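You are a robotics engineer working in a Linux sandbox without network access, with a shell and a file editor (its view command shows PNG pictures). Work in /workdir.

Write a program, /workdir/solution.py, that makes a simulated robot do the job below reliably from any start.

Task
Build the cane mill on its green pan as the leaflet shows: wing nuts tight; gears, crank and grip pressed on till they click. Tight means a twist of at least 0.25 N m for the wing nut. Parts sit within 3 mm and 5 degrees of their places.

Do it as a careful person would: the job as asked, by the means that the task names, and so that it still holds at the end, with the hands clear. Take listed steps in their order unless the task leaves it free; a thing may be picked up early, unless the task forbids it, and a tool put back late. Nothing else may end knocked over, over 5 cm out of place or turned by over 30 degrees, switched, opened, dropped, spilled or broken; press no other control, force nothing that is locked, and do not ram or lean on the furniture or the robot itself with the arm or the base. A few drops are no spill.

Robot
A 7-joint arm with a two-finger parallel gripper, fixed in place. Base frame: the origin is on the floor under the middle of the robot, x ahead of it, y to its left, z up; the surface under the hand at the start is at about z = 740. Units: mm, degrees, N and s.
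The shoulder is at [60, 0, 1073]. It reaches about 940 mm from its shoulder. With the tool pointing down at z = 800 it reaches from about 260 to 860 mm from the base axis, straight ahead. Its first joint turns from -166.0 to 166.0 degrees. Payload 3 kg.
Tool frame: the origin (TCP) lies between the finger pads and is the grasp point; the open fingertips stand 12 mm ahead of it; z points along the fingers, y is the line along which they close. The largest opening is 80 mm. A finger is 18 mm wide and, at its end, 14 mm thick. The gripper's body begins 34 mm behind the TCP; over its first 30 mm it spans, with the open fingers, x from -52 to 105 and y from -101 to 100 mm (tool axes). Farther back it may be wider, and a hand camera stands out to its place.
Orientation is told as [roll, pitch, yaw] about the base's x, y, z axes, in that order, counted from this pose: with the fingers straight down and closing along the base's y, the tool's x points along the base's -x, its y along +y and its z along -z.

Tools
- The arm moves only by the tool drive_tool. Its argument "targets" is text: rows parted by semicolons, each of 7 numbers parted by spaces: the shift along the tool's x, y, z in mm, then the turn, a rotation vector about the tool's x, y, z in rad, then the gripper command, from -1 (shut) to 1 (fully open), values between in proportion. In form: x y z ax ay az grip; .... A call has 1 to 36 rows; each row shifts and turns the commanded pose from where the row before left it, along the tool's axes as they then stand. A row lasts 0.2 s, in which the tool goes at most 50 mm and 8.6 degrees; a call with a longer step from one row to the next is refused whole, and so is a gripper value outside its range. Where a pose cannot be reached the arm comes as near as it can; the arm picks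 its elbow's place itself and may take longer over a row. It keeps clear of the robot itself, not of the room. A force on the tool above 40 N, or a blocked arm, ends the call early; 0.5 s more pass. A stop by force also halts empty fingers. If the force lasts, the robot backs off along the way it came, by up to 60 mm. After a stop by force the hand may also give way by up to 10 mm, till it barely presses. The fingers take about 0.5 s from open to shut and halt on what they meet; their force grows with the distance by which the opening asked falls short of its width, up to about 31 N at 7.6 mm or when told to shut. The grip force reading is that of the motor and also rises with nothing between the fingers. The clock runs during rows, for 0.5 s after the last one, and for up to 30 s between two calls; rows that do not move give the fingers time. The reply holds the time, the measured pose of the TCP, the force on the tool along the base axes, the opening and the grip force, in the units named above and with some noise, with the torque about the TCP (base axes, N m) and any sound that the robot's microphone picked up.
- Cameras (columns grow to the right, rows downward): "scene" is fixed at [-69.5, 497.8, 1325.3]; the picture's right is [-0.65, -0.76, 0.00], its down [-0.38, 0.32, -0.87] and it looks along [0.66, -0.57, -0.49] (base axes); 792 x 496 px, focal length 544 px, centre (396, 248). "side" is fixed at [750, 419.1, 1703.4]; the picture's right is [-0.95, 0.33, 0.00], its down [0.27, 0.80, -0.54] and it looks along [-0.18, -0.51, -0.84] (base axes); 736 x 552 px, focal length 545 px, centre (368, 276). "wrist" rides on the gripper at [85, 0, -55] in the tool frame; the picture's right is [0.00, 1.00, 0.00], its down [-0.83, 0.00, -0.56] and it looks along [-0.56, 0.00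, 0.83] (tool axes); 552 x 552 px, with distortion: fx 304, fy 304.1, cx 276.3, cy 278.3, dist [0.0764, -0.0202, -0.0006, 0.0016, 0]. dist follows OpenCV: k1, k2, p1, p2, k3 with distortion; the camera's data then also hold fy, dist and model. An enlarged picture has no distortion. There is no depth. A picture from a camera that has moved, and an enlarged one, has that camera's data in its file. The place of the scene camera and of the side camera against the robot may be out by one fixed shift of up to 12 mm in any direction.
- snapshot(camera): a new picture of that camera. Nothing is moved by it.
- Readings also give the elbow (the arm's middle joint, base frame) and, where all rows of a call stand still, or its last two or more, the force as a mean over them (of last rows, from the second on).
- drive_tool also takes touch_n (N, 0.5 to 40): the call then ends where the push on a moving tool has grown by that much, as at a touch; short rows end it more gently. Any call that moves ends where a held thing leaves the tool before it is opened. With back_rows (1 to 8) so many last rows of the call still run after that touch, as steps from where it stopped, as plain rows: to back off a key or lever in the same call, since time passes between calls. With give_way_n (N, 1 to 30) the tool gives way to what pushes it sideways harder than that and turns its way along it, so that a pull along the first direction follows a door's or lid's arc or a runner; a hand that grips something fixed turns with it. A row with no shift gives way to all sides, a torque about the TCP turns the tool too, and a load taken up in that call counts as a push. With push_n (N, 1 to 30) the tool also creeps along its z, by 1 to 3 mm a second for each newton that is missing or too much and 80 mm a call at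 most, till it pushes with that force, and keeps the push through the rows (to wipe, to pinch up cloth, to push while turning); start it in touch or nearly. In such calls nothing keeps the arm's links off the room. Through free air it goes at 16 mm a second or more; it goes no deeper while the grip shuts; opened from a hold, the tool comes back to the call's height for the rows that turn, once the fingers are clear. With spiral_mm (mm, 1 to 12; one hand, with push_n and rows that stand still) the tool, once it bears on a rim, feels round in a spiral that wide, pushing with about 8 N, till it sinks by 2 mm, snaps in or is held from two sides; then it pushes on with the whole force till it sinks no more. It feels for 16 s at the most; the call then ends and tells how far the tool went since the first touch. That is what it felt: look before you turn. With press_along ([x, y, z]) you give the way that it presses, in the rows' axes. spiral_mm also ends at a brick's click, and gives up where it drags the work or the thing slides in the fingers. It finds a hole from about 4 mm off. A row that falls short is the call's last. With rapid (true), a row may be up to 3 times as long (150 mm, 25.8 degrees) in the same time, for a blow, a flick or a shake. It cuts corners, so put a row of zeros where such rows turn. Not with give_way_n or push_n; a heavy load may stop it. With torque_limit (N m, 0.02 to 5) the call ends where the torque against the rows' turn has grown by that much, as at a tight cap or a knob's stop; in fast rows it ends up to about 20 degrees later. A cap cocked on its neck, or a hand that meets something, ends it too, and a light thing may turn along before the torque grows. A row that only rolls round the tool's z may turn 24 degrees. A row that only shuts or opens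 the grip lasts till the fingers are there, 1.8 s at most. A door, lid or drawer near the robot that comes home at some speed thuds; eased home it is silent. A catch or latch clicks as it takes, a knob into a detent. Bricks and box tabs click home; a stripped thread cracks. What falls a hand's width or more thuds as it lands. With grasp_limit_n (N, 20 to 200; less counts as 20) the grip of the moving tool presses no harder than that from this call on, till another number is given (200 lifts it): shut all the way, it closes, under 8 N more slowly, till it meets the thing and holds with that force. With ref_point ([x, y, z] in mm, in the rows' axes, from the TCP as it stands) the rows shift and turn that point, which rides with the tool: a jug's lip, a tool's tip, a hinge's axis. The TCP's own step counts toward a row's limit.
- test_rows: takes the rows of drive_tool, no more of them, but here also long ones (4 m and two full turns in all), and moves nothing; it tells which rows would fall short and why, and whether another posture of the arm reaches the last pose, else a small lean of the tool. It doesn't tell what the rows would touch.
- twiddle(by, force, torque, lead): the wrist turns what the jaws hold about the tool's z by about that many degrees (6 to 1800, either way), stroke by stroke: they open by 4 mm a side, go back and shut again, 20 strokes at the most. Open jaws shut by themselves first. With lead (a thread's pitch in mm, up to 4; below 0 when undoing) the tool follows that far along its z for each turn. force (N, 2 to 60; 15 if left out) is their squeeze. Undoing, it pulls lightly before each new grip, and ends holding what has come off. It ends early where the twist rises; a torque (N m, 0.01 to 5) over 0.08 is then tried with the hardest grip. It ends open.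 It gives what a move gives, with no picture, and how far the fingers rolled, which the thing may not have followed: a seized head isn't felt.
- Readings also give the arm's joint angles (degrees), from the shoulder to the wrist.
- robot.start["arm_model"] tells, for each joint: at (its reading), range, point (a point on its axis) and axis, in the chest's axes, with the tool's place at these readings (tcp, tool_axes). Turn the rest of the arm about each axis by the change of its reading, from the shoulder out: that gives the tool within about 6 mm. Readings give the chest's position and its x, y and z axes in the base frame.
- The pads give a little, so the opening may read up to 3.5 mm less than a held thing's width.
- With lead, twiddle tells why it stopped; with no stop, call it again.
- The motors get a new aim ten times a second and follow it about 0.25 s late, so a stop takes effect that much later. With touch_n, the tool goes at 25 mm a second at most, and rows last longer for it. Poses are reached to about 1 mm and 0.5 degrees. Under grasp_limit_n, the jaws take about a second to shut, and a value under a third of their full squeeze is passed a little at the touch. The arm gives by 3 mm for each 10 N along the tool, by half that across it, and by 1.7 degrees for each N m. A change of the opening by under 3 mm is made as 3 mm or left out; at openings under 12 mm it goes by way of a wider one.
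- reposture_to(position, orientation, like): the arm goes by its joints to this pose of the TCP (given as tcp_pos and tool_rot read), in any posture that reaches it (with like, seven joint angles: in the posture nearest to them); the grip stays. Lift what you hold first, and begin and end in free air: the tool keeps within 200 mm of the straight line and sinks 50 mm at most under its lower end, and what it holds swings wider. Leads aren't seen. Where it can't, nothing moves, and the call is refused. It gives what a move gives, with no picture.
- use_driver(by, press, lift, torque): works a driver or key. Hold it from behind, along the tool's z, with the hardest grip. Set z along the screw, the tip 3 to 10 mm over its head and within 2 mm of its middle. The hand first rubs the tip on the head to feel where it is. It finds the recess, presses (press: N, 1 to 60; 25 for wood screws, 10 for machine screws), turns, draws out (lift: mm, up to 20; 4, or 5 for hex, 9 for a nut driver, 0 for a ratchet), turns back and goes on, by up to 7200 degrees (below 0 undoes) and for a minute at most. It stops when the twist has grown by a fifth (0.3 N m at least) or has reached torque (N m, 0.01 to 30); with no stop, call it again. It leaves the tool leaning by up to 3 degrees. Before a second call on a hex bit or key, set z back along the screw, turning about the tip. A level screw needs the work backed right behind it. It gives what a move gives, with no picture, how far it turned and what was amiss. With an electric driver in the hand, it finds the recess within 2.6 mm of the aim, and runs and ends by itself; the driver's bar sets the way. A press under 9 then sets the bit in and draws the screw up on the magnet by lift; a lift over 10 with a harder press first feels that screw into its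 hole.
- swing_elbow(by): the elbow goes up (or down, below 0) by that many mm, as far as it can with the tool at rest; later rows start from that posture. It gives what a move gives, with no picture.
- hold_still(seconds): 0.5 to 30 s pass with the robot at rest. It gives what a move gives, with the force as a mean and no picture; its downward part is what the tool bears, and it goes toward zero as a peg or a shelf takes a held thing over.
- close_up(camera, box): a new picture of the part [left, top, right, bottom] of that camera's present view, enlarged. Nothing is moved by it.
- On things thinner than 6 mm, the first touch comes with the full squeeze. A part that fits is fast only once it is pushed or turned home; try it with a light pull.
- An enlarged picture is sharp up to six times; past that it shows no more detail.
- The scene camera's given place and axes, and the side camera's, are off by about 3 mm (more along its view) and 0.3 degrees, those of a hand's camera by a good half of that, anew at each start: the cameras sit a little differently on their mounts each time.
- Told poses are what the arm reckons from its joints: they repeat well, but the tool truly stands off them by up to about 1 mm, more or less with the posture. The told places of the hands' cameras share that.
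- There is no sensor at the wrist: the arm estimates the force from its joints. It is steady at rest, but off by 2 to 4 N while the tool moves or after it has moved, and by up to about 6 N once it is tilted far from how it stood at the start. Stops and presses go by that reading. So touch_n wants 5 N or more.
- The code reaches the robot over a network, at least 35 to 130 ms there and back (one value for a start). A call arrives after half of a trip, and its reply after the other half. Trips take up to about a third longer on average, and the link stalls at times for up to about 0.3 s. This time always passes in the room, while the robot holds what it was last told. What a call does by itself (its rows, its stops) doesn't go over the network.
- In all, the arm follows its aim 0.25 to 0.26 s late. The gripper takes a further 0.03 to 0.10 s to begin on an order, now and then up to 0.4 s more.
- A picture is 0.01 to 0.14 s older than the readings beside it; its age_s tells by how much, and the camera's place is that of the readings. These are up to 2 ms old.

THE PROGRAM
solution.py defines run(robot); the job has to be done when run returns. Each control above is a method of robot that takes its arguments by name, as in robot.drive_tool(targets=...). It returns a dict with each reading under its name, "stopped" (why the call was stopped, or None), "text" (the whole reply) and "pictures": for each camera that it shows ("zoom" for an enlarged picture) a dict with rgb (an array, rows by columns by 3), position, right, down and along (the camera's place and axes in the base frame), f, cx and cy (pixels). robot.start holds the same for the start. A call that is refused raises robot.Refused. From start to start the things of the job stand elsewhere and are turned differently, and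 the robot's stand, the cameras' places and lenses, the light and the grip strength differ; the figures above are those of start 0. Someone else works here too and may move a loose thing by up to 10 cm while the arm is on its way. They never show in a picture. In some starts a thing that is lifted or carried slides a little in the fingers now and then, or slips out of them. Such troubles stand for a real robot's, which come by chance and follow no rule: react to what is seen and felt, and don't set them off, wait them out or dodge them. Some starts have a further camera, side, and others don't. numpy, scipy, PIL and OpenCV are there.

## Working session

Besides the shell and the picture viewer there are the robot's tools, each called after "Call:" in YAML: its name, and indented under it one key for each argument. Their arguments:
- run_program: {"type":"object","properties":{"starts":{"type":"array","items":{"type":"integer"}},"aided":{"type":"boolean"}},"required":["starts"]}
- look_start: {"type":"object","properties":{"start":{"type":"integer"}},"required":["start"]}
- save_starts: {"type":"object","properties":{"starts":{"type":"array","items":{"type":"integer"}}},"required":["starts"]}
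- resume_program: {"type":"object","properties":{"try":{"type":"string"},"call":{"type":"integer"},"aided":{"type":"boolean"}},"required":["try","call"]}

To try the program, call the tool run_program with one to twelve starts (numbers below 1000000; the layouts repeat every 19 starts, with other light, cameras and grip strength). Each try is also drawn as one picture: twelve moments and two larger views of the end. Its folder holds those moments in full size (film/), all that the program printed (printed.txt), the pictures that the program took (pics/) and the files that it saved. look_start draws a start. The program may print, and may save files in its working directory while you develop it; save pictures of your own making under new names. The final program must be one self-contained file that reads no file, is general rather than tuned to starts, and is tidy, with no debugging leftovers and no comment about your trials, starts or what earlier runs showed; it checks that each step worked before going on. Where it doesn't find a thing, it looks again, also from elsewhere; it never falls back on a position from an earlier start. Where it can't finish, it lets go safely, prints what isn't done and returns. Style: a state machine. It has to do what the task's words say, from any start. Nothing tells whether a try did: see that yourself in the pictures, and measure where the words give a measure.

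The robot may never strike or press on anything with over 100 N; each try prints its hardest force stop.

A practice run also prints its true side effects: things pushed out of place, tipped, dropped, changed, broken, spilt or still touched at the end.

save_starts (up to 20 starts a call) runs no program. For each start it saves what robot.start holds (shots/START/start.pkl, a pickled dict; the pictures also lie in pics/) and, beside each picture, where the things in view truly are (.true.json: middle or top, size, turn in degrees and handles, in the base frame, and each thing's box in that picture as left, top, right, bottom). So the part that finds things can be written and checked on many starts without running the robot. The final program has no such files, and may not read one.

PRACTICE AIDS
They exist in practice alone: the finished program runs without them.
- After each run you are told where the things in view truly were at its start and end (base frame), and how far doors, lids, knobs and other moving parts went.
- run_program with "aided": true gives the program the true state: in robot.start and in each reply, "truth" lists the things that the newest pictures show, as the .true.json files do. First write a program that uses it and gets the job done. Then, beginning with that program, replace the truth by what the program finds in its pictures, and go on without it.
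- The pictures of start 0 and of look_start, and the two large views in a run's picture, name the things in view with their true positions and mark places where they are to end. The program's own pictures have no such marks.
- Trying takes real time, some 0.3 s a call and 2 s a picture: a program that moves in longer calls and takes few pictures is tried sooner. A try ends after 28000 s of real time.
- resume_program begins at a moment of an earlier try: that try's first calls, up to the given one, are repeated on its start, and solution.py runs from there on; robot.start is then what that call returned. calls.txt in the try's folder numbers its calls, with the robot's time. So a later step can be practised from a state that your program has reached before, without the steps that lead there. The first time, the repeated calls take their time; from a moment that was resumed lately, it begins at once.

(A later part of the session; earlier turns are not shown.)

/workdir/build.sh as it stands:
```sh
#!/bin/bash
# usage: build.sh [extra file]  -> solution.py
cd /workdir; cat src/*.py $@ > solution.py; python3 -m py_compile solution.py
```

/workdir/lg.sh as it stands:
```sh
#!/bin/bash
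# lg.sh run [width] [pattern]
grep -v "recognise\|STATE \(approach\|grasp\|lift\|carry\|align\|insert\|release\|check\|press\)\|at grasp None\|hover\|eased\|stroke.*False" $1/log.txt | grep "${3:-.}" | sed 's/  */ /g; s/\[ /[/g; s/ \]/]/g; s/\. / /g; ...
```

```bash
cd /workdir && cat runs/047_start118/printed.txt | tail -30; cat runs/047_start118/calls.txt | tail -16 | cut -c1-260; cat src/80_build.py
```

```text
Done.
744 1140.1 s close_up
745 1142.4 s drive_tool
746 1143.4 s drive_tool
747 1145.4 s drive_tool
748 1146.6 s drive_tool
749 1146.7 s close_up
750 1154.2 s drive_tool
751 1155.7 s reposture_to
752 1156.8 s drive_tool
753 1159.6 s drive_tool
754 1160.8 s drive_tool
755 1162.0 s drive_tool
756 1163.2 s drive_tool
757 1163.3 s close_up
758 1166.5 s drive_tool
759 1167.3 s drive_tool


# ---------------------------------------------------------------- the job

MOST_TRIES = 18
ERRAND_TRIES = 6
MOST_STROKES = 24
MOST_SEARCHES = 3
MOST_FAULTS = 5
MOST_SECONDS = 3600
GIVE = 0.3
PITCH = 1.5
TIGHT = 0.7
IN_LINE = 0.8


class Build:
    """The job as a state machine: each state is a method that returns the next one."""

    def __init__(self, robot):
        self.arm, self.scene = Arm(robot), Scene()
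        self.planner = Planner(self.arm, self.scene)
        self.eyes = Eyes(self.arm, self.scene, self.planner)
        self.steps, self.avoid = leaflet_steps(), []
        self.step = self.errand = self.quarry = self.thing = self.move = self.origin = self.place = self.in_mill = None
        self.misses, self.stalls, self.fast, self.jolted = 0, 0, False, False

    def run(self, state=None):
        state, faults = state or self.find_mill, 0
        while state:
            log("STATE", state.__name__, self.step.kind.name if self.step else "")
            checkpoint(self, state)
            try:
                state = state()
            except (self.arm.robot.Refused, ArithmeticError, LookupError, ValueError, cv2.error) as fault:
                log("  FAULT", __import__("traceback").format_exc())
                print(f"Trouble in {state.__name__}: {fault}")
                faults += 1
                state = self.take_stock if faults < MOST_FAULTS else self.give_up if faults == MOST_FAULTS else None

    @property
    def to_do(self):
        return [step for step in self.steps if not step.thing]

    def holds(self):
        return self.arm.opening > 2.5 and "left the tool" not in (self.arm.stopped or "")

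    def holding(self, place):
        """The tool pose that brings the held part to a place."""
        return place @ inverse(self.scene.in_hand)

    def offset(self, thing, step):
        """How far the thing is beside and above its seat, and how much it leans."""
        T = inverse(self.scene.mill @ step.seat) @ thing.pose
        T = max((T @ flip for flip in thing.kind.flips), key=lambda T: T[2, 2])
        return np.linalg.norm(T[:2, 3]), T[2, 3], angle(T[:3, 2], Z)

    def let_go(self):
        """Opens the fingers as far as there is room, and backs the hand away."""
        arm, thing = self.arm, self.thing
        arm.grip(self.planner.opening(arm.tool, arm.posture, arm.opening + 1, thing))
        self.scene.held = None
        arm.line(arm.aim @ shift(0, 0, -BACK_OFF), 80)

    # ---- getting to know the table

    def find_mill(self):
        for azimuth in (0, -44, 44, -88, 88, -22, 22, -66, 66):
            if self.eyes.station(azimuth, 380, 470, 12):
                self.eyes.scan([BASE])
            if self.scene.of(BASE):
                return self.survey
        return self.give_up

    def survey(self):
        eyes, ahead = self.eyes, heading(self.scene.mill[:, 1])
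        for azimuth in (0, -20, 20):
            if eyes.station(ahead + azimuth, 380, 450, -15) and eyes.find_leaflet(ahead):
                break
        eyes.search(KINDS)
        log("missing", [k.name for k in self.scene.missing()])
        if not any(eyes.calibrate() > FOUND for _ in range(2)):
            return self.give_up
        log("calibrated", unscrew(self.arm.correction) * (1, 1, 1, 573, 573, 573), self.scene.mill[:3, 3])
        return self.begin_step

    def begin_step(self):
        """Takes up the next step, unless a later step's part has to be moved before the mill shuts it in."""
        if self.jolted:
            return self.review
        if not self.to_do:
            return self.finish
        self.step, self.errand, self.avoid = self.to_do[0], None, []
        for thing, step in self.planner.shut_in(self.to_do).items():
            if step.kind is not self.step.kind and step.tries < ERRAND_TRIES:
                self.step, self.errand = step, thing
                return self.choose
        return self.locate_seat

    def locate_seat(self):
        """Looks at the shaft, and at the gear to mesh with, if the step's part has such."""
        step, scene = self.step, self.scene
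        if step.kind is STEEL_GEAR:
            brass = scene.of(BRASS_GEAR)[0]
            self.eyes.inspect(brass, IN_MILL)
            twist = wrap(heading((inverse(scene.mill) @ brass.pose)[:, 0]), 360 / TEETH)
            step.seat[:3, :3] = turn(Z, -twist / 2)[:3, :3]
        if step.shaft:
            carrier, tip = step.shaft[0].thing, step.shaft[1]
            self.eyes.inspect(carrier, IN_MILL)
            log("  shaft", carry(inverse(scene.mill) @ carrier.pose, tip)[:2] - step.seat[:2, 3])
            step.seat[:2, 3] = carry(inverse(scene.mill) @ carrier.pose, tip)[:2]
        return self.choose

    def search(self):
        """Finds the things that were lost from sight; the step's part may have fallen into its place."""
        scene, step = self.scene, self.step
        seat = scene.mill @ step.seat
        if any(kind is step.kind and np.linalg.norm((spot - seat[:3, 3])[:2]) < 60 for kind, spot in scene.lost):
            thing = Thing(step.kind, raised(seat, step.stop))
            if not self.errand and self.eyes.inspect(thing, IN_MILL) and thing.clear:
                scene.things.append(thing)
                self.thing, self.place, self.misses = thing, seat, 0
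                return self.check
        self.eyes.search([step.kind] + [kind for kind, _ in scene.lost])
        log("missing", [k.name for k in self.scene.missing()])
        step.searches += not scene.loose(step.kind)
        if step.searches == MOST_SEARCHES:
            step.tries = MOST_TRIES
        return self.begin_step if self.errand or self.jolted else self.choose

    def review(self):
        """After a fall or a knock, makes sure that the parts which only stand in the mill are still there."""
        self.jolted = False
        covered = any(thing.fitted for thing in self.scene.of(BRIDGE))
        for step in self.steps:
            if step.thing and (step.kind is STRAINER or not covered):
                if not self.eyes.inspect(step.thing, IN_MILL):
                    self.scene.forget(step.thing)
                    step.thing = None
        return self.begin_step

    # ---- taking a part

    def choose(self):
        """Picks a part for the step, sees how it lies now, and plans how to take it."""
        step, scene = self.step, self.scene
        step.tries, self.quarry = step.tries + 1, None
        if self.arm.reply["clock"] > MOST_SECONDS:
            return self.give_up
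        if step.tries > (ERRAND_TRIES if self.errand else MOST_TRIES):
            return self.begin_step if self.errand else self.give_up
        if scene.lost or not scene.loose(step.kind):
            return self.search
        things = sorted(scene.loose(step.kind), key=lambda t: abs(np.linalg.norm(t.middle[:2]) - 480))
        for self.thing in [self.errand] if self.errand else things:
            seen = self.eyes.inspect(self.thing)
            self.eyes.scan()
            if not scene.lost and (self.avoid or not seen or not self.thing.clear):
                if not self.eyes.scrutinise(self.thing) and not seen:
                    scene.forget(self.thing)
            if scene.lost:
                return self.search
            self.move, self.in_mill = ((self.planner.detour(self.thing, step, self.avoid), False) if self.errand
                                       else self.planner.transfer(self.thing, step, self.avoid))
            if self.move:
                log("  move", self.move.cost, self.in_mill, "grasp at", self.move.grasp[:3, 3], "w", self.move.width, "tilt", tilts((self.thing.pose @ self.move.grasp)[None]), "at", self.thing.middle)
                return self.approach
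        return self.improvise

    def improvise(self):
        """The part cannot be taken squarely: plans a rough move for it, or to rake it in, or to move a neighbour."""
        scene, thing = self.scene, self.thing
        self.move, self.in_mill = self.planner.rescue(thing, self.avoid), False
        if self.move:
            log("  rescue", "grasp at", self.move.grasp[:3, 3], "span", self.move.span, "tilt", tilts((thing.pose @ self.move.grasp)[None]), "drag", None if self.move.drag is None else self.move.drag[:3, 3], self.move.loose)
            return self.approach
        bars = [bar for bar in scene.loose(BRIDGE) + scene.of(RACK) if bar is not thing]
        rake = bars[0] if bars and np.linalg.norm(thing.middle[:2]) > FAR else None
        self.move = rake and self.eyes.inspect(rake) and self.planner.raking_move(thing, rake, self.avoid)
        if self.move:
            log("  rake", rake.kind.name, "grasp at", self.move.grasp[:3, 3], "tilt", tilts((rake.pose @ self.move.grasp)[None]))
            self.thing, self.quarry = rake, thing
            return self.approach
        others = [(step, other) for step in self.to_do for other in scene.loose(step.kind)
                  if other is not thing and step.tries < ERRAND_TRIES]
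        gaps = [100 * step.tries if other is rake else
                thing.shape.distance(carry(inverse(thing.pose), other.marks)).min() + 30 * step.tries
                for step, other in others]
        if min(gaps, default=np.inf) < 160:
            (self.step, self.errand), self.avoid = others[np.argmin(gaps)], []
            return self.choose
        self.avoid = []
        return self.begin_step

    def approach(self):
        """Brings the open hand before the part and makes sure that it still lies there."""
        arm, thing, move = self.arm, self.thing, self.move
        planned = thing.pose
        take = planned @ move.grasp
        if not self.planner.travel(take @ shift(0, 0, -STAND_OFF), move.posture):
            self.avoid.append(move.grasp)
            return self.choose
        arm.grip(self.planner.opening(take, move.posture, move.span, thing))
        if not self.eyes.confirm(thing):
            self.avoid.append(move.grasp)
            return self.choose
        if not thing.kind.fold:
            thing.pose = thing.pose @ turn(Z, heading((inverse(thing.pose) @ planned)[:, 0]))
        distance, degrees = gap(take, thing.pose @ move.grasp)
        return self.grasp if distance < 5 and degrees < 8 else self.choose

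    def grasp(self):
        arm, thing, move = self.arm, self.thing, self.move
        take = thing.pose @ move.grasp
        arm.line(take @ shift(0, 0, -45), 100)
        arm.line(take @ shift(0, 0, -5), 25, touch_n=9)
        for _ in range(2):
            if gap(arm.tool, take)[0] > 1.5:
                arm.line(take, 8, touch_n=9)
        log("  at grasp", arm.stopped, unscrew(inverse(take) @ arm.tool)[:3], arm.force)
        if gap(arm.tool, take)[0] < 3:
            arm.grip(move.span + 1 if move.loose else 0)
            log("  width", arm.opening, move.width, arm.reply["grip_force"], arm.force)
            if move.width - 5.5 < arm.opening < move.span + 3:
                thing.pose = thing.pose @ move.slew
                self.scene.held, self.scene.in_hand = thing, inverse(arm.tool) @ thing.pose
                self.origin = thing.pose, arm.posture
                return self.lift if move.drag is None else self.drag
        self.avoid.append(move.grasp)
        arm.grip(self.planner.opening(arm.tool, arm.posture, move.span, thing))
        arm.line(arm.aim @ shift(0, 0, -STAND_OFF), 80)
        return self.choose

    def drag(self):
        arm = self.arm
        arm.line(self.move.drag @ raised(arm.aim, 1), 25, touch_n=15)
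        log("  dragged", arm.stopped, arm.force)
        return self.leave

    def lift(self):
        arm, step = self.arm, self.step
        beside, above, _ = self.offset(self.thing, step)
        lifted = arm.line(raised(arm.aim, LIFT + (max(0, step.entry - above) if beside < 6 else 0)), 25, touch_n=18)
        if not self.holds():
            return self.recover
        if not lifted and arm.stopped:
            self.avoid.append(self.move.grasp)
            self.let_go()
            return self.choose
        if self.eyes.check_held() < CLEARLY + 0.05 and step.detours < 2:
            self.in_mill = False
        self.misses = self.stalls = 0
        return self.rake if self.quarry else self.carry

    def rake(self):
        """Pushes the distant part toward the robot with the side of the bar in the hand."""
        arm, bar, quarry = self.arm, self.thing, self.quarry
        sweep = self.planner.sweep(quarry, bar, self.origin[0], inverse(self.scene.in_hand)[None], np.r_[arm.opening])
        if sweep and self.planner.travel(raised(sweep.tools[0], STAND_OFF), sweep.posture) and self.holds():
            if arm.line(sweep.tools[0], 25, touch_n=8):
                arm.drive(sweep.tools, touch_n=15)
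                quarry.pose = sweep.outcome
            log("  raked", arm.stopped, arm.force, len(sweep.tools), sweep.outcome[:3, 3])
            arm.line(raised(arm.aim, STAND_OFF), 60)
        if not self.holds():
            return self.recover
        self.eyes.check_held()
        return self.carry

    def recover(self):
        """The part has left the fingers: lets it come to rest, and marks where to look for it."""
        arm, scene, thing = self.arm, self.scene, self.thing
        thing.pose, scene.held = arm.tool @ scene.in_hand, None
        log("  LOST", arm.stopped, arm.opening, thing.middle)
        self.jolted = scene.near_mill(thing.middle)
        scene.forget(thing)
        arm.stay(10)
        arm.line(arm.aim @ shift(0, 0, -BACK_OFF), 80)
        return self.search

    # ---- bringing it to its place

    def carry(self):
        """Carries the part to above its seat or, if it cannot be fitted as it is held, to a free spot or back."""
        step = self.step
        found = self.in_mill and self.stalls < 2 and self.planner.destination(step, True)
        self.in_mill = bool(found)
        found = found or not self.quarry and self.stalls < 4 and self.planner.destination(step, False)
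        found = found or self.stalls < 6 and self.origin
        if not found:
            self.place = raised(self.thing.pose, self.scene.floor - self.thing.corners[:, 2].min())
            return self.set_down
        self.place, posture = found
        above = raised(self.place, HOVER)
        if self.in_mill:
            above = pose(at=self.scene.mill[:3, 0] * step.aside + step.entry * Z) @ above
        arrived = self.planner.travel(self.holding(above), posture)
        log("  carried", arrived, self.in_mill, "tilt", tilts(self.arm.tool[None]), self.arm.opening, self.arm.stopped)
        if not self.holds():
            return self.recover
        if not arrived:
            self.stalls += 1
            self.eyes.check_held()
            return self.carry
        return self.align if self.in_mill else self.set_down

    def set_down(self):
        """Lays the part on the table, to take it anew."""
        arm, scene, thing = self.arm, self.scene, self.thing
        self.eyes.check_held()
        clear = carry(self.place, thing.shape.corners)[:, 2].min() - scene.floor
        arm.line(self.holding(raised(self.place, 12 - min(clear, 0))), 60)
        arm.line(self.holding(raised(self.place, -clear - 3 if clear < 5 else 1)), 15, touch_n=6)
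        log("  set down", str(arm.stopped)[:18], carry(arm.tool @ scene.in_hand, thing.shape.corners)[:, 2].min() - scene.floor, arm.force)
        return self.leave

    def leave(self):
        """Lets go of the part on the table."""
        scene, thing = self.scene, self.thing
        if not self.holds():
            return self.recover
        thing.pose = raised(thing.kind.settled(self.arm.tool @ scene.in_hand), scene.floor)
        self.let_go()
        self.step.detours += 1
        self.avoid = []
        return self.watch

    def watch(self):
        """Sees how the part has come to rest, and shuns a way of laying it down that has not worked."""
        scene, step, thing = self.scene, self.step, self.thing
        spot, lean = thing.middle, angle(thing.pose[:3, 2], Z)
        if not self.eyes.inspect(thing):
            scene.forget(thing)
            self.eyes.search([thing.kind])
        as_meant = any(np.linalg.norm(t.middle - spot) < 130 and abs(angle(t.pose[:3, 2], Z) - lean) < 20
                       for t in scene.loose(thing.kind))
        log("  watched", as_meant, step.stage, lean, [angle(t.pose[:3, 2], Z) for t in scene.loose(thing.kind)])
        if step.stage is not None and not as_meant:
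            step.letdowns.append(step.stage)
            step.stages = None
        step.stage = None
        return self.begin_step if self.errand else self.choose

    def align(self):
        """Measures the part in the fingers and sets it right over its seat."""
        arm, step = self.arm, self.step
        before = self.scene.in_hand
        self.eyes.check_held()
        if not self.holds():
            return self.recover
        distance, degrees = gap(self.holding(self.place), self.place @ inverse(before))
        if distance > 4 or degrees > 5:
            arm.line(self.holding(raised(self.place, step.entry + HOVER)), 60)
            return self.carry
        arm.sounds = ""
        arm.line(self.holding(raised(self.place, step.entry + HOVER - 4)), 40)
        arm.line(self.holding(raised(self.place, step.entry + 5)), 40)
        arm.stay()
        log("  hover", arm.force, unscrew(inverse(arm.aim) @ arm.tool)[:3])
        return self.insert

    def insert(self):
        """Lowers the part until it bears on its seat."""
        arm, step, thing = self.arm, self.step, self.thing
        thing.pose = arm.tool @ self.scene.in_hand
        goal = step.drop or step.stop - 5
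        arm.line(raised(arm.aim, goal - self.offset(thing, step)[1]), 20, touch_n=10)
        if not self.holds():
            return self.recover
        self.eyes.check_held()
        log("  inserted", str(arm.stopped)[:18], *self.offset(thing, step), arm.force, arm.torque, arm.sounds.split())
        if self.offset(thing, step)[1] > step.stop + step.drop + 2.5:
            return self.free_part
        return self.press if step.shoulder and not arm.clicked else self.release

    def free_part(self):
        """The part has stopped short: tries again, feeling for the way in or turning a gear, then takes it anew."""
        arm, step = self.arm, self.step
        self.misses += 1
        above = self.offset(self.thing, step)[1]
        on_teeth = step.kind is STEEL_GEAR and above < 13
        if on_teeth:
            step.seat = step.seat @ turn(Z, 120 / TEETH)
        elif self.misses in (2, 4):
            arm.stay(8, push_n=10, spiral_mm=4, press_along=(-arm.aim[2, :3]).tolist())
            log("  spiral", arm.stopped)
            return self.insert if self.holds() else self.recover
        arm.line(raised(arm.aim, step.entry + HOVER - above), 40)
        if not self.holds():
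            return self.recover
        self.in_mill = self.misses < 5
        return self.align if self.in_mill and not on_teeth else self.carry

    def press(self):
        """Presses the part on, ever harder, until it clicks, and eases off."""
        arm = self.arm
        for force in (18, 23, 27, 30):
            if not arm.clicked:
                arm.stay(8, push_n=force, press_along=(-arm.aim[2, :3]).tolist())
                log("  pressed", force, str(arm.stopped)[:40], arm.clicked, arm.force, (arm.tool @ self.scene.in_hand)[2, 3] - self.place[2, 3])
        arm.line(raised(arm.aim, GIVE * max(0, arm.force[2])), 15)
        log("  eased", arm.force)
        return self.release

    def release(self):
        """Lets go of the part in the mill."""
        arm, step = self.arm, self.step
        self.let_go()
        self.fast = bool(step.shoulder) and arm.clicked
        self.thing.pose = raised(self.place, 0 if self.fast else step.stop)
        self.misses = 0
        return self.check

    def check(self):
        """Sees whether the part sits in its place, and whether it is still to be fastened."""
        step, thing = self.step, self.thing
        seen = step.kind is not STRAINER and self.eyes.confirm(thing, IN_MILL) or self.eyes.inspect(thing, IN_MILL)
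        beside, above, lean = self.offset(thing, step)
        log("  check", seen, beside, above, lean, self.fast)
        if not self.fast:
            if not seen:
                self.scene.forget(thing)
                return self.search
            if beside > 3.5 or above > step.stop + 3.5 or lean > 5:
                return self.choose
            if step.kind is NUT or step.shoulder:
                self.misses += 1
                return self.choose if self.misses > 2 else self.tamp if step.shoulder else self.thread
        thing.fitted, step.thing, self.fast = True, thing, False
        return self.true_up if step.kind is GRIP else self.begin_step

    # ---- fastening it

    def reach_over(self, point, yaws, opening):
        """Takes the hand, pointing down, to above a point in the mill; gives its pose at the point, or None."""
        tools = np.array([tool_pose(point, yaw) for yaw in yaws])
        cost, postures = self.planner.rate(tools, np.full(len(tools), opening - 8), self.thing,
                                           [lambda t: shift(0, 0, BACK_OFF) @ t])
        best = cost.argmin()
        if np.isfinite(cost[best]) and self.planner.travel(raised(tools[best], BACK_OFF + 10), postures[best]):
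            self.arm.grip(opening)
            return tools[best]
        return None

    def tamp(self):
        """Pushes the part home with the fingertips."""
        arm, (opening, height) = self.arm, self.step.shoulder
        point = self.thing.pose[:3, 3] * (1, 1, 0) + (self.place[2, 3] + height + 12) * Z
        tool = self.reach_over(point, heading(self.scene.mill[:, 0]) + np.arange(0, 360, 30), opening)
        if tool is not None:
            arm.sounds = ""
            arm.line(raised(tool, 10), 80)
            arm.line(raised(tool, -13), 8, touch_n=36)
            self.fast = arm.clicked
            log("  tamped", arm.stopped, self.fast, arm.force, arm.tool[2, 3] - tool[2, 3])
            arm.line(raised(tool, BACK_OFF), 80)
        return self.check

    def thread(self):
        """Turns the nut down stroke by stroke, looking at it after each, until it is tight on the bridge."""
        arm, nut = self.arm, self.thing
        tool = self.reach_over(nut.pose[:3, 3] + 15 * Z, heading(nut.pose[:, 0]) + np.array([0, 180]), 58)
        if tool is None:
            return self.give_up
        self.eyes.confirm(nut, IN_MILL)
        for _ in range(MOST_STROKES):
            back = wrap(heading(arm.tool[:, 0]) - heading(nut.pose[:, 0]), 180)
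            wrist = math.degrees(arm.posture[6]) + back
            arm.roll(back - 180 * math.floor((wrist + 195) / 180) + 0.01, 23)
            arm.line(tool_pose(nut.pose[:3, 3] + 15 * Z, heading(-arm.tool[:, 0])), 50)
            arm.grip(0)
            before, stroke = arm.tool, min(300, 108 - math.degrees(arm.posture[6]))
            arm.roll(stroke, 12, PITCH * stroke / 360, torque_limit=TIGHT)
            tight = "torque" in (arm.stopped or "")
            turned = heading(arm.tool[:, 0]) - heading(before[:, 0])
            arm.grip(58)
            guess = about(nut.pose[:3, 3], turn(Z, turned)) @ raised(nut.pose, arm.tool[2, 3] - before[2, 3])
            guesses = [guess @ turn(Z, slip) for slip in (0, 15, 30, 45, 70)]
            picture = arm.photo(carry(guess, nut.shape.corners))
            nut.pose = self.eyes.best_fit(nut, guesses, picture, ON_THREAD, (3, 1.5, 1))[0]
            log("  stroke", stroke, tight, self.eyes.best_fit(nut, guesses, picture, ON_THREAD, (3, 1.5, 1))[1], self.offset(nut, self.step)[1])
            self.fast = tight and self.offset(nut, self.step)[1] < 2
            if self.fast:
                break
        arm.line(raised(arm.aim, BACK_OFF), 100)
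        return self.check

    def true_up(self):
        """Turns the crank into line with the mill by pinching its grip, going beyond to make up for the play."""
        arm, grip, mill, aim = self.arm, self.thing, self.scene.mill, None
        for _ in range(5):
            x, y, z = carry(inverse(mill), grip.pose[:3, 3])
            log("  true", x, y, aim)
            if not IN_LINE < abs(y) < 30:
                break
            aim = -np.sign(y) if aim is None or aim * y > 0 else np.clip(aim - y, -5, 5)
            tool = self.reach_over(carry(mill, (x, aim, z + 50)), heading(mill[:, 0]) + np.array([0, 180]), OPEN)
            if tool is None:
                break
            if arm.line(tool, 25, touch_n=9):
                arm.grip(0)
                arm.grip(OPEN)
            arm.line(raised(tool, BACK_OFF), 80)
            grip.pose = pose(at=-y * mill[:3, 1]) @ grip.pose
            if not self.eyes.confirm(grip, IN_MILL):
                break
        return self.begin_step

    # ---- ending

    def take_stock(self):
        """Goes on after a refused call or a failed reckoning."""
        if self.scene.held:
            self.stalls += 1
            return self.carry
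        self.arm.line(raised(self.arm.aim, BACK_OFF), 40, touch_n=10)
        return self.begin_step if self.step else self.survey if self.scene.of(BASE) else self.find_mill

    def finish(self):
        self.eyes.station(heading(self.scene.mill[:, 1]), 380, 470, 12)
        self.arm.grip(OPEN)
        print("Not done: " + ", ".join(step.kind.name for step in self.to_do) if self.to_do else "Done.")

    def give_up(self):
        """Lays down what the hand holds, and ends."""
        arm = self.arm
        if self.scene.held:
            thing = self.scene.held
            thing.pose = arm.tool @ self.scene.in_hand
            arm.line(raised(arm.aim, self.scene.floor - thing.corners[:, 2].min()), 25, touch_n=6)
            self.let_go()
        if self.scene.of(BASE):
            return self.finish
        print("Not done: the mill's base was not found.")
        return None
```

```bash
cd /workdir && cat /tmp/s.sh; cat exp/devlog.py exp/full.py; ls runs/047_start118; /tmp/s.sh 047_start118 740 800
```

```text
#!/bin/bash
cd /workdir; echo "== $1"; ./lg.sh runs/$1 ${W:-150} | grep -v posture | awk -F'[][]' -v A=$2 -v B=$3 '$2>=A && $2<=B' | sed "s/; the commanded pose is now the measured one//; s/np.float64(\([0-9]*\.[0-9]\)[0-9]*)/\1/g; s/\(\.[0-9][0-9]\)[0-9]\{3,\}/\1/g" | grep -v "${X:-^$}"


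import pickle as _pickle, time as _time
np.set_printoptions(precision=1, suppress=True, linewidth=200)
_DEV = {"calls": 0, "clock": 0.0, "truth": None}


def log(*args):
    with open("log.txt", "a") as f:
        print("[%d %.0fs]" % (_DEV["calls"], _DEV["clock"]), *[round(float(a), 2) if isinstance(a, (float, np.floating)) else a for a in args], file=f)


class Counted:
    def __init__(self, robot):
        self._robot, self.start, self.Refused = robot, robot.start, robot.Refused

    def __getattr__(self, name):
        def call(**kw):
            _DEV["calls"] += 1
            try:
                r = getattr(self._robot, name)(**kw)
            except self.Refused as e:
                _DEV["calls"] -= 1
                log("REFUSED", name, str(e)[:200], np.round(kw.get("position", [])), np.round(kw.get("like", [])))
                raise
            _DEV["clock"] = r.get("clock", _DEV["clock"])
            _DEV["truth"] = r.get("truth", _DEV["truth"])
            if name == "close_up" and "truth" in r:
                with open("truth.pkl", "ab") as f:
                    _pickle.dump((_DEV["calls"], r["truth"]), f)
            with open("replies.txt", "a") as f:
                print("==", _DEV["calls"], name, {k: v for k, v in kw.items() if k != "targets"}, len(kw.get("targets", "").split(";")), "\n", r["text"], file=f)
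            return r
        return call


def checkpoint(b, state):
    import os
    os.makedirs("states", exist_ok=True)
    ix = {id(t): i for i, t in enumerate(b.scene.things)}
    skip = ("arm", "scene", "planner", "eyes", "steps", "thing", "move", "step", "errand", "quarry")
    d = dict(state=state.__name__, things=[(t.kind.name, {k: v for k, v in vars(t).items() if k not in ("kind", "shape", "picture")}) for t in b.scene.things],
             scene={k: v for k, v in vars(b.scene).items() if k not in ("things", "held", "lost")}, held=ix.get(id(b.scene.held)),
             lost=[(k.name, p) for k, p in b.scene.lost], thing=ix.get(id(b.thing)), errand=ix.get(id(b.errand)), quarry=ix.get(id(b.quarry)), step=b.steps.index(b.step) if b.step else None,
             steps=[(ix.get(id(s.thing)), s.tries, s.detours, s.seat) for s in b.steps], move=tuple(b.move) if b.move else None,
             build={k: v for k, v in vars(b).items() if k not in skip}, tint=b.eyes.tint, calls=_DEV["calls"],
             arm={k: v for k, v in vars(b.arm).items() if k not in ("robot", "kinematics", "lens", "reply")},
             reply={k: v for k, v in b.arm.reply.items() if k != "pictures"},
             lens={**b.arm.lens, "rgb": np.zeros((b.arm.lens["rgb"].shape[0], 1, 3), np.uint8)}, kin=vars(b.arm.kinematics))
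    _pickle.dump(d, open("states/%04d_%s.pkl" % (_DEV["calls"], state.__name__), "wb"))
    if _DEV.get("stop") == state.__name__:
        raise _Stop


class _Stop(Exception):
    pass


def restore(robot, d):
    kinds = {k.name: k for k in KINDS + [LEAFLET]}
    arm = Arm.__new__(Arm); vars(arm).update(d["arm"]); arm.robot, arm.lens, arm.reply = robot, d["lens"], d["reply"]
    arm.kinematics = Kinematics.__new__(Kinematics); vars(arm.kinematics).update(d["kin"])
    real = globals()["Arm"]; globals()["Arm"] = lambda robot: arm
    b = Build(robot); globals()["Arm"] = real
    for name, v in d["things"]:
        t = Thing(kinds[name], v["pose"]); vars(t).update(v); b.scene.things.append(t)
    vars(b.scene).update(d["scene"]); vars(b).update(d["build"]); b.eyes.tint = d["tint"]
    thing = lambda i: None if i is None else b.scene.things[i]
    b.scene.held, b.thing, b.scene.lost = thing(d["held"]), thing(d["thing"]), [(kinds[k], p) for k, p in d.get("lost", [])]
    for s, v in zip(b.steps, d.get("steps", [])):
        s.thing, s.tries, s.detours, s.seat = thing(v[0]), *v[1:]
    b.errand, b.quarry = thing(d.get("errand")), thing(d.get("quarry"))
    b.step = b.steps[d["step"]] if d.get("step") is not None else next(iter(b.to_do), None)
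    m = d["move"]
    b.move = None if not m else Move(*m) if len(m) > 4 else Move(m[0], m[1], m[3], m[2], m[2])
    _DEV["calls"] = d["calls"]
    return b, getattr(b, d["state"], None)


def run(robot):
    Build(Counted(robot)).run()
calls.txt
film
film.png
log.txt
pics
printed.txt
replies.txt
solution.py
states
truth.pkl
== 047_start118
[749] confirm grip 0.92 0 [2.3 0.5 0.5] 1.21
[749] check True 2.36 0.48 0.47 True
[749] true_up grip
[749] true 111.21 4.66 None
[757] confirm grip 0.89 0 [0.1 0.1 0] 0.04
[757] true 111.06 0.12 -1.0
[757] begin_step grip
[757] finish grip
```

```bash
cd /workdir && python3 final.py && cp solution.py tmp/final_v1.py && ./build.sh exp/devlog.py exp/full.py
```

```text
2649 lines
```

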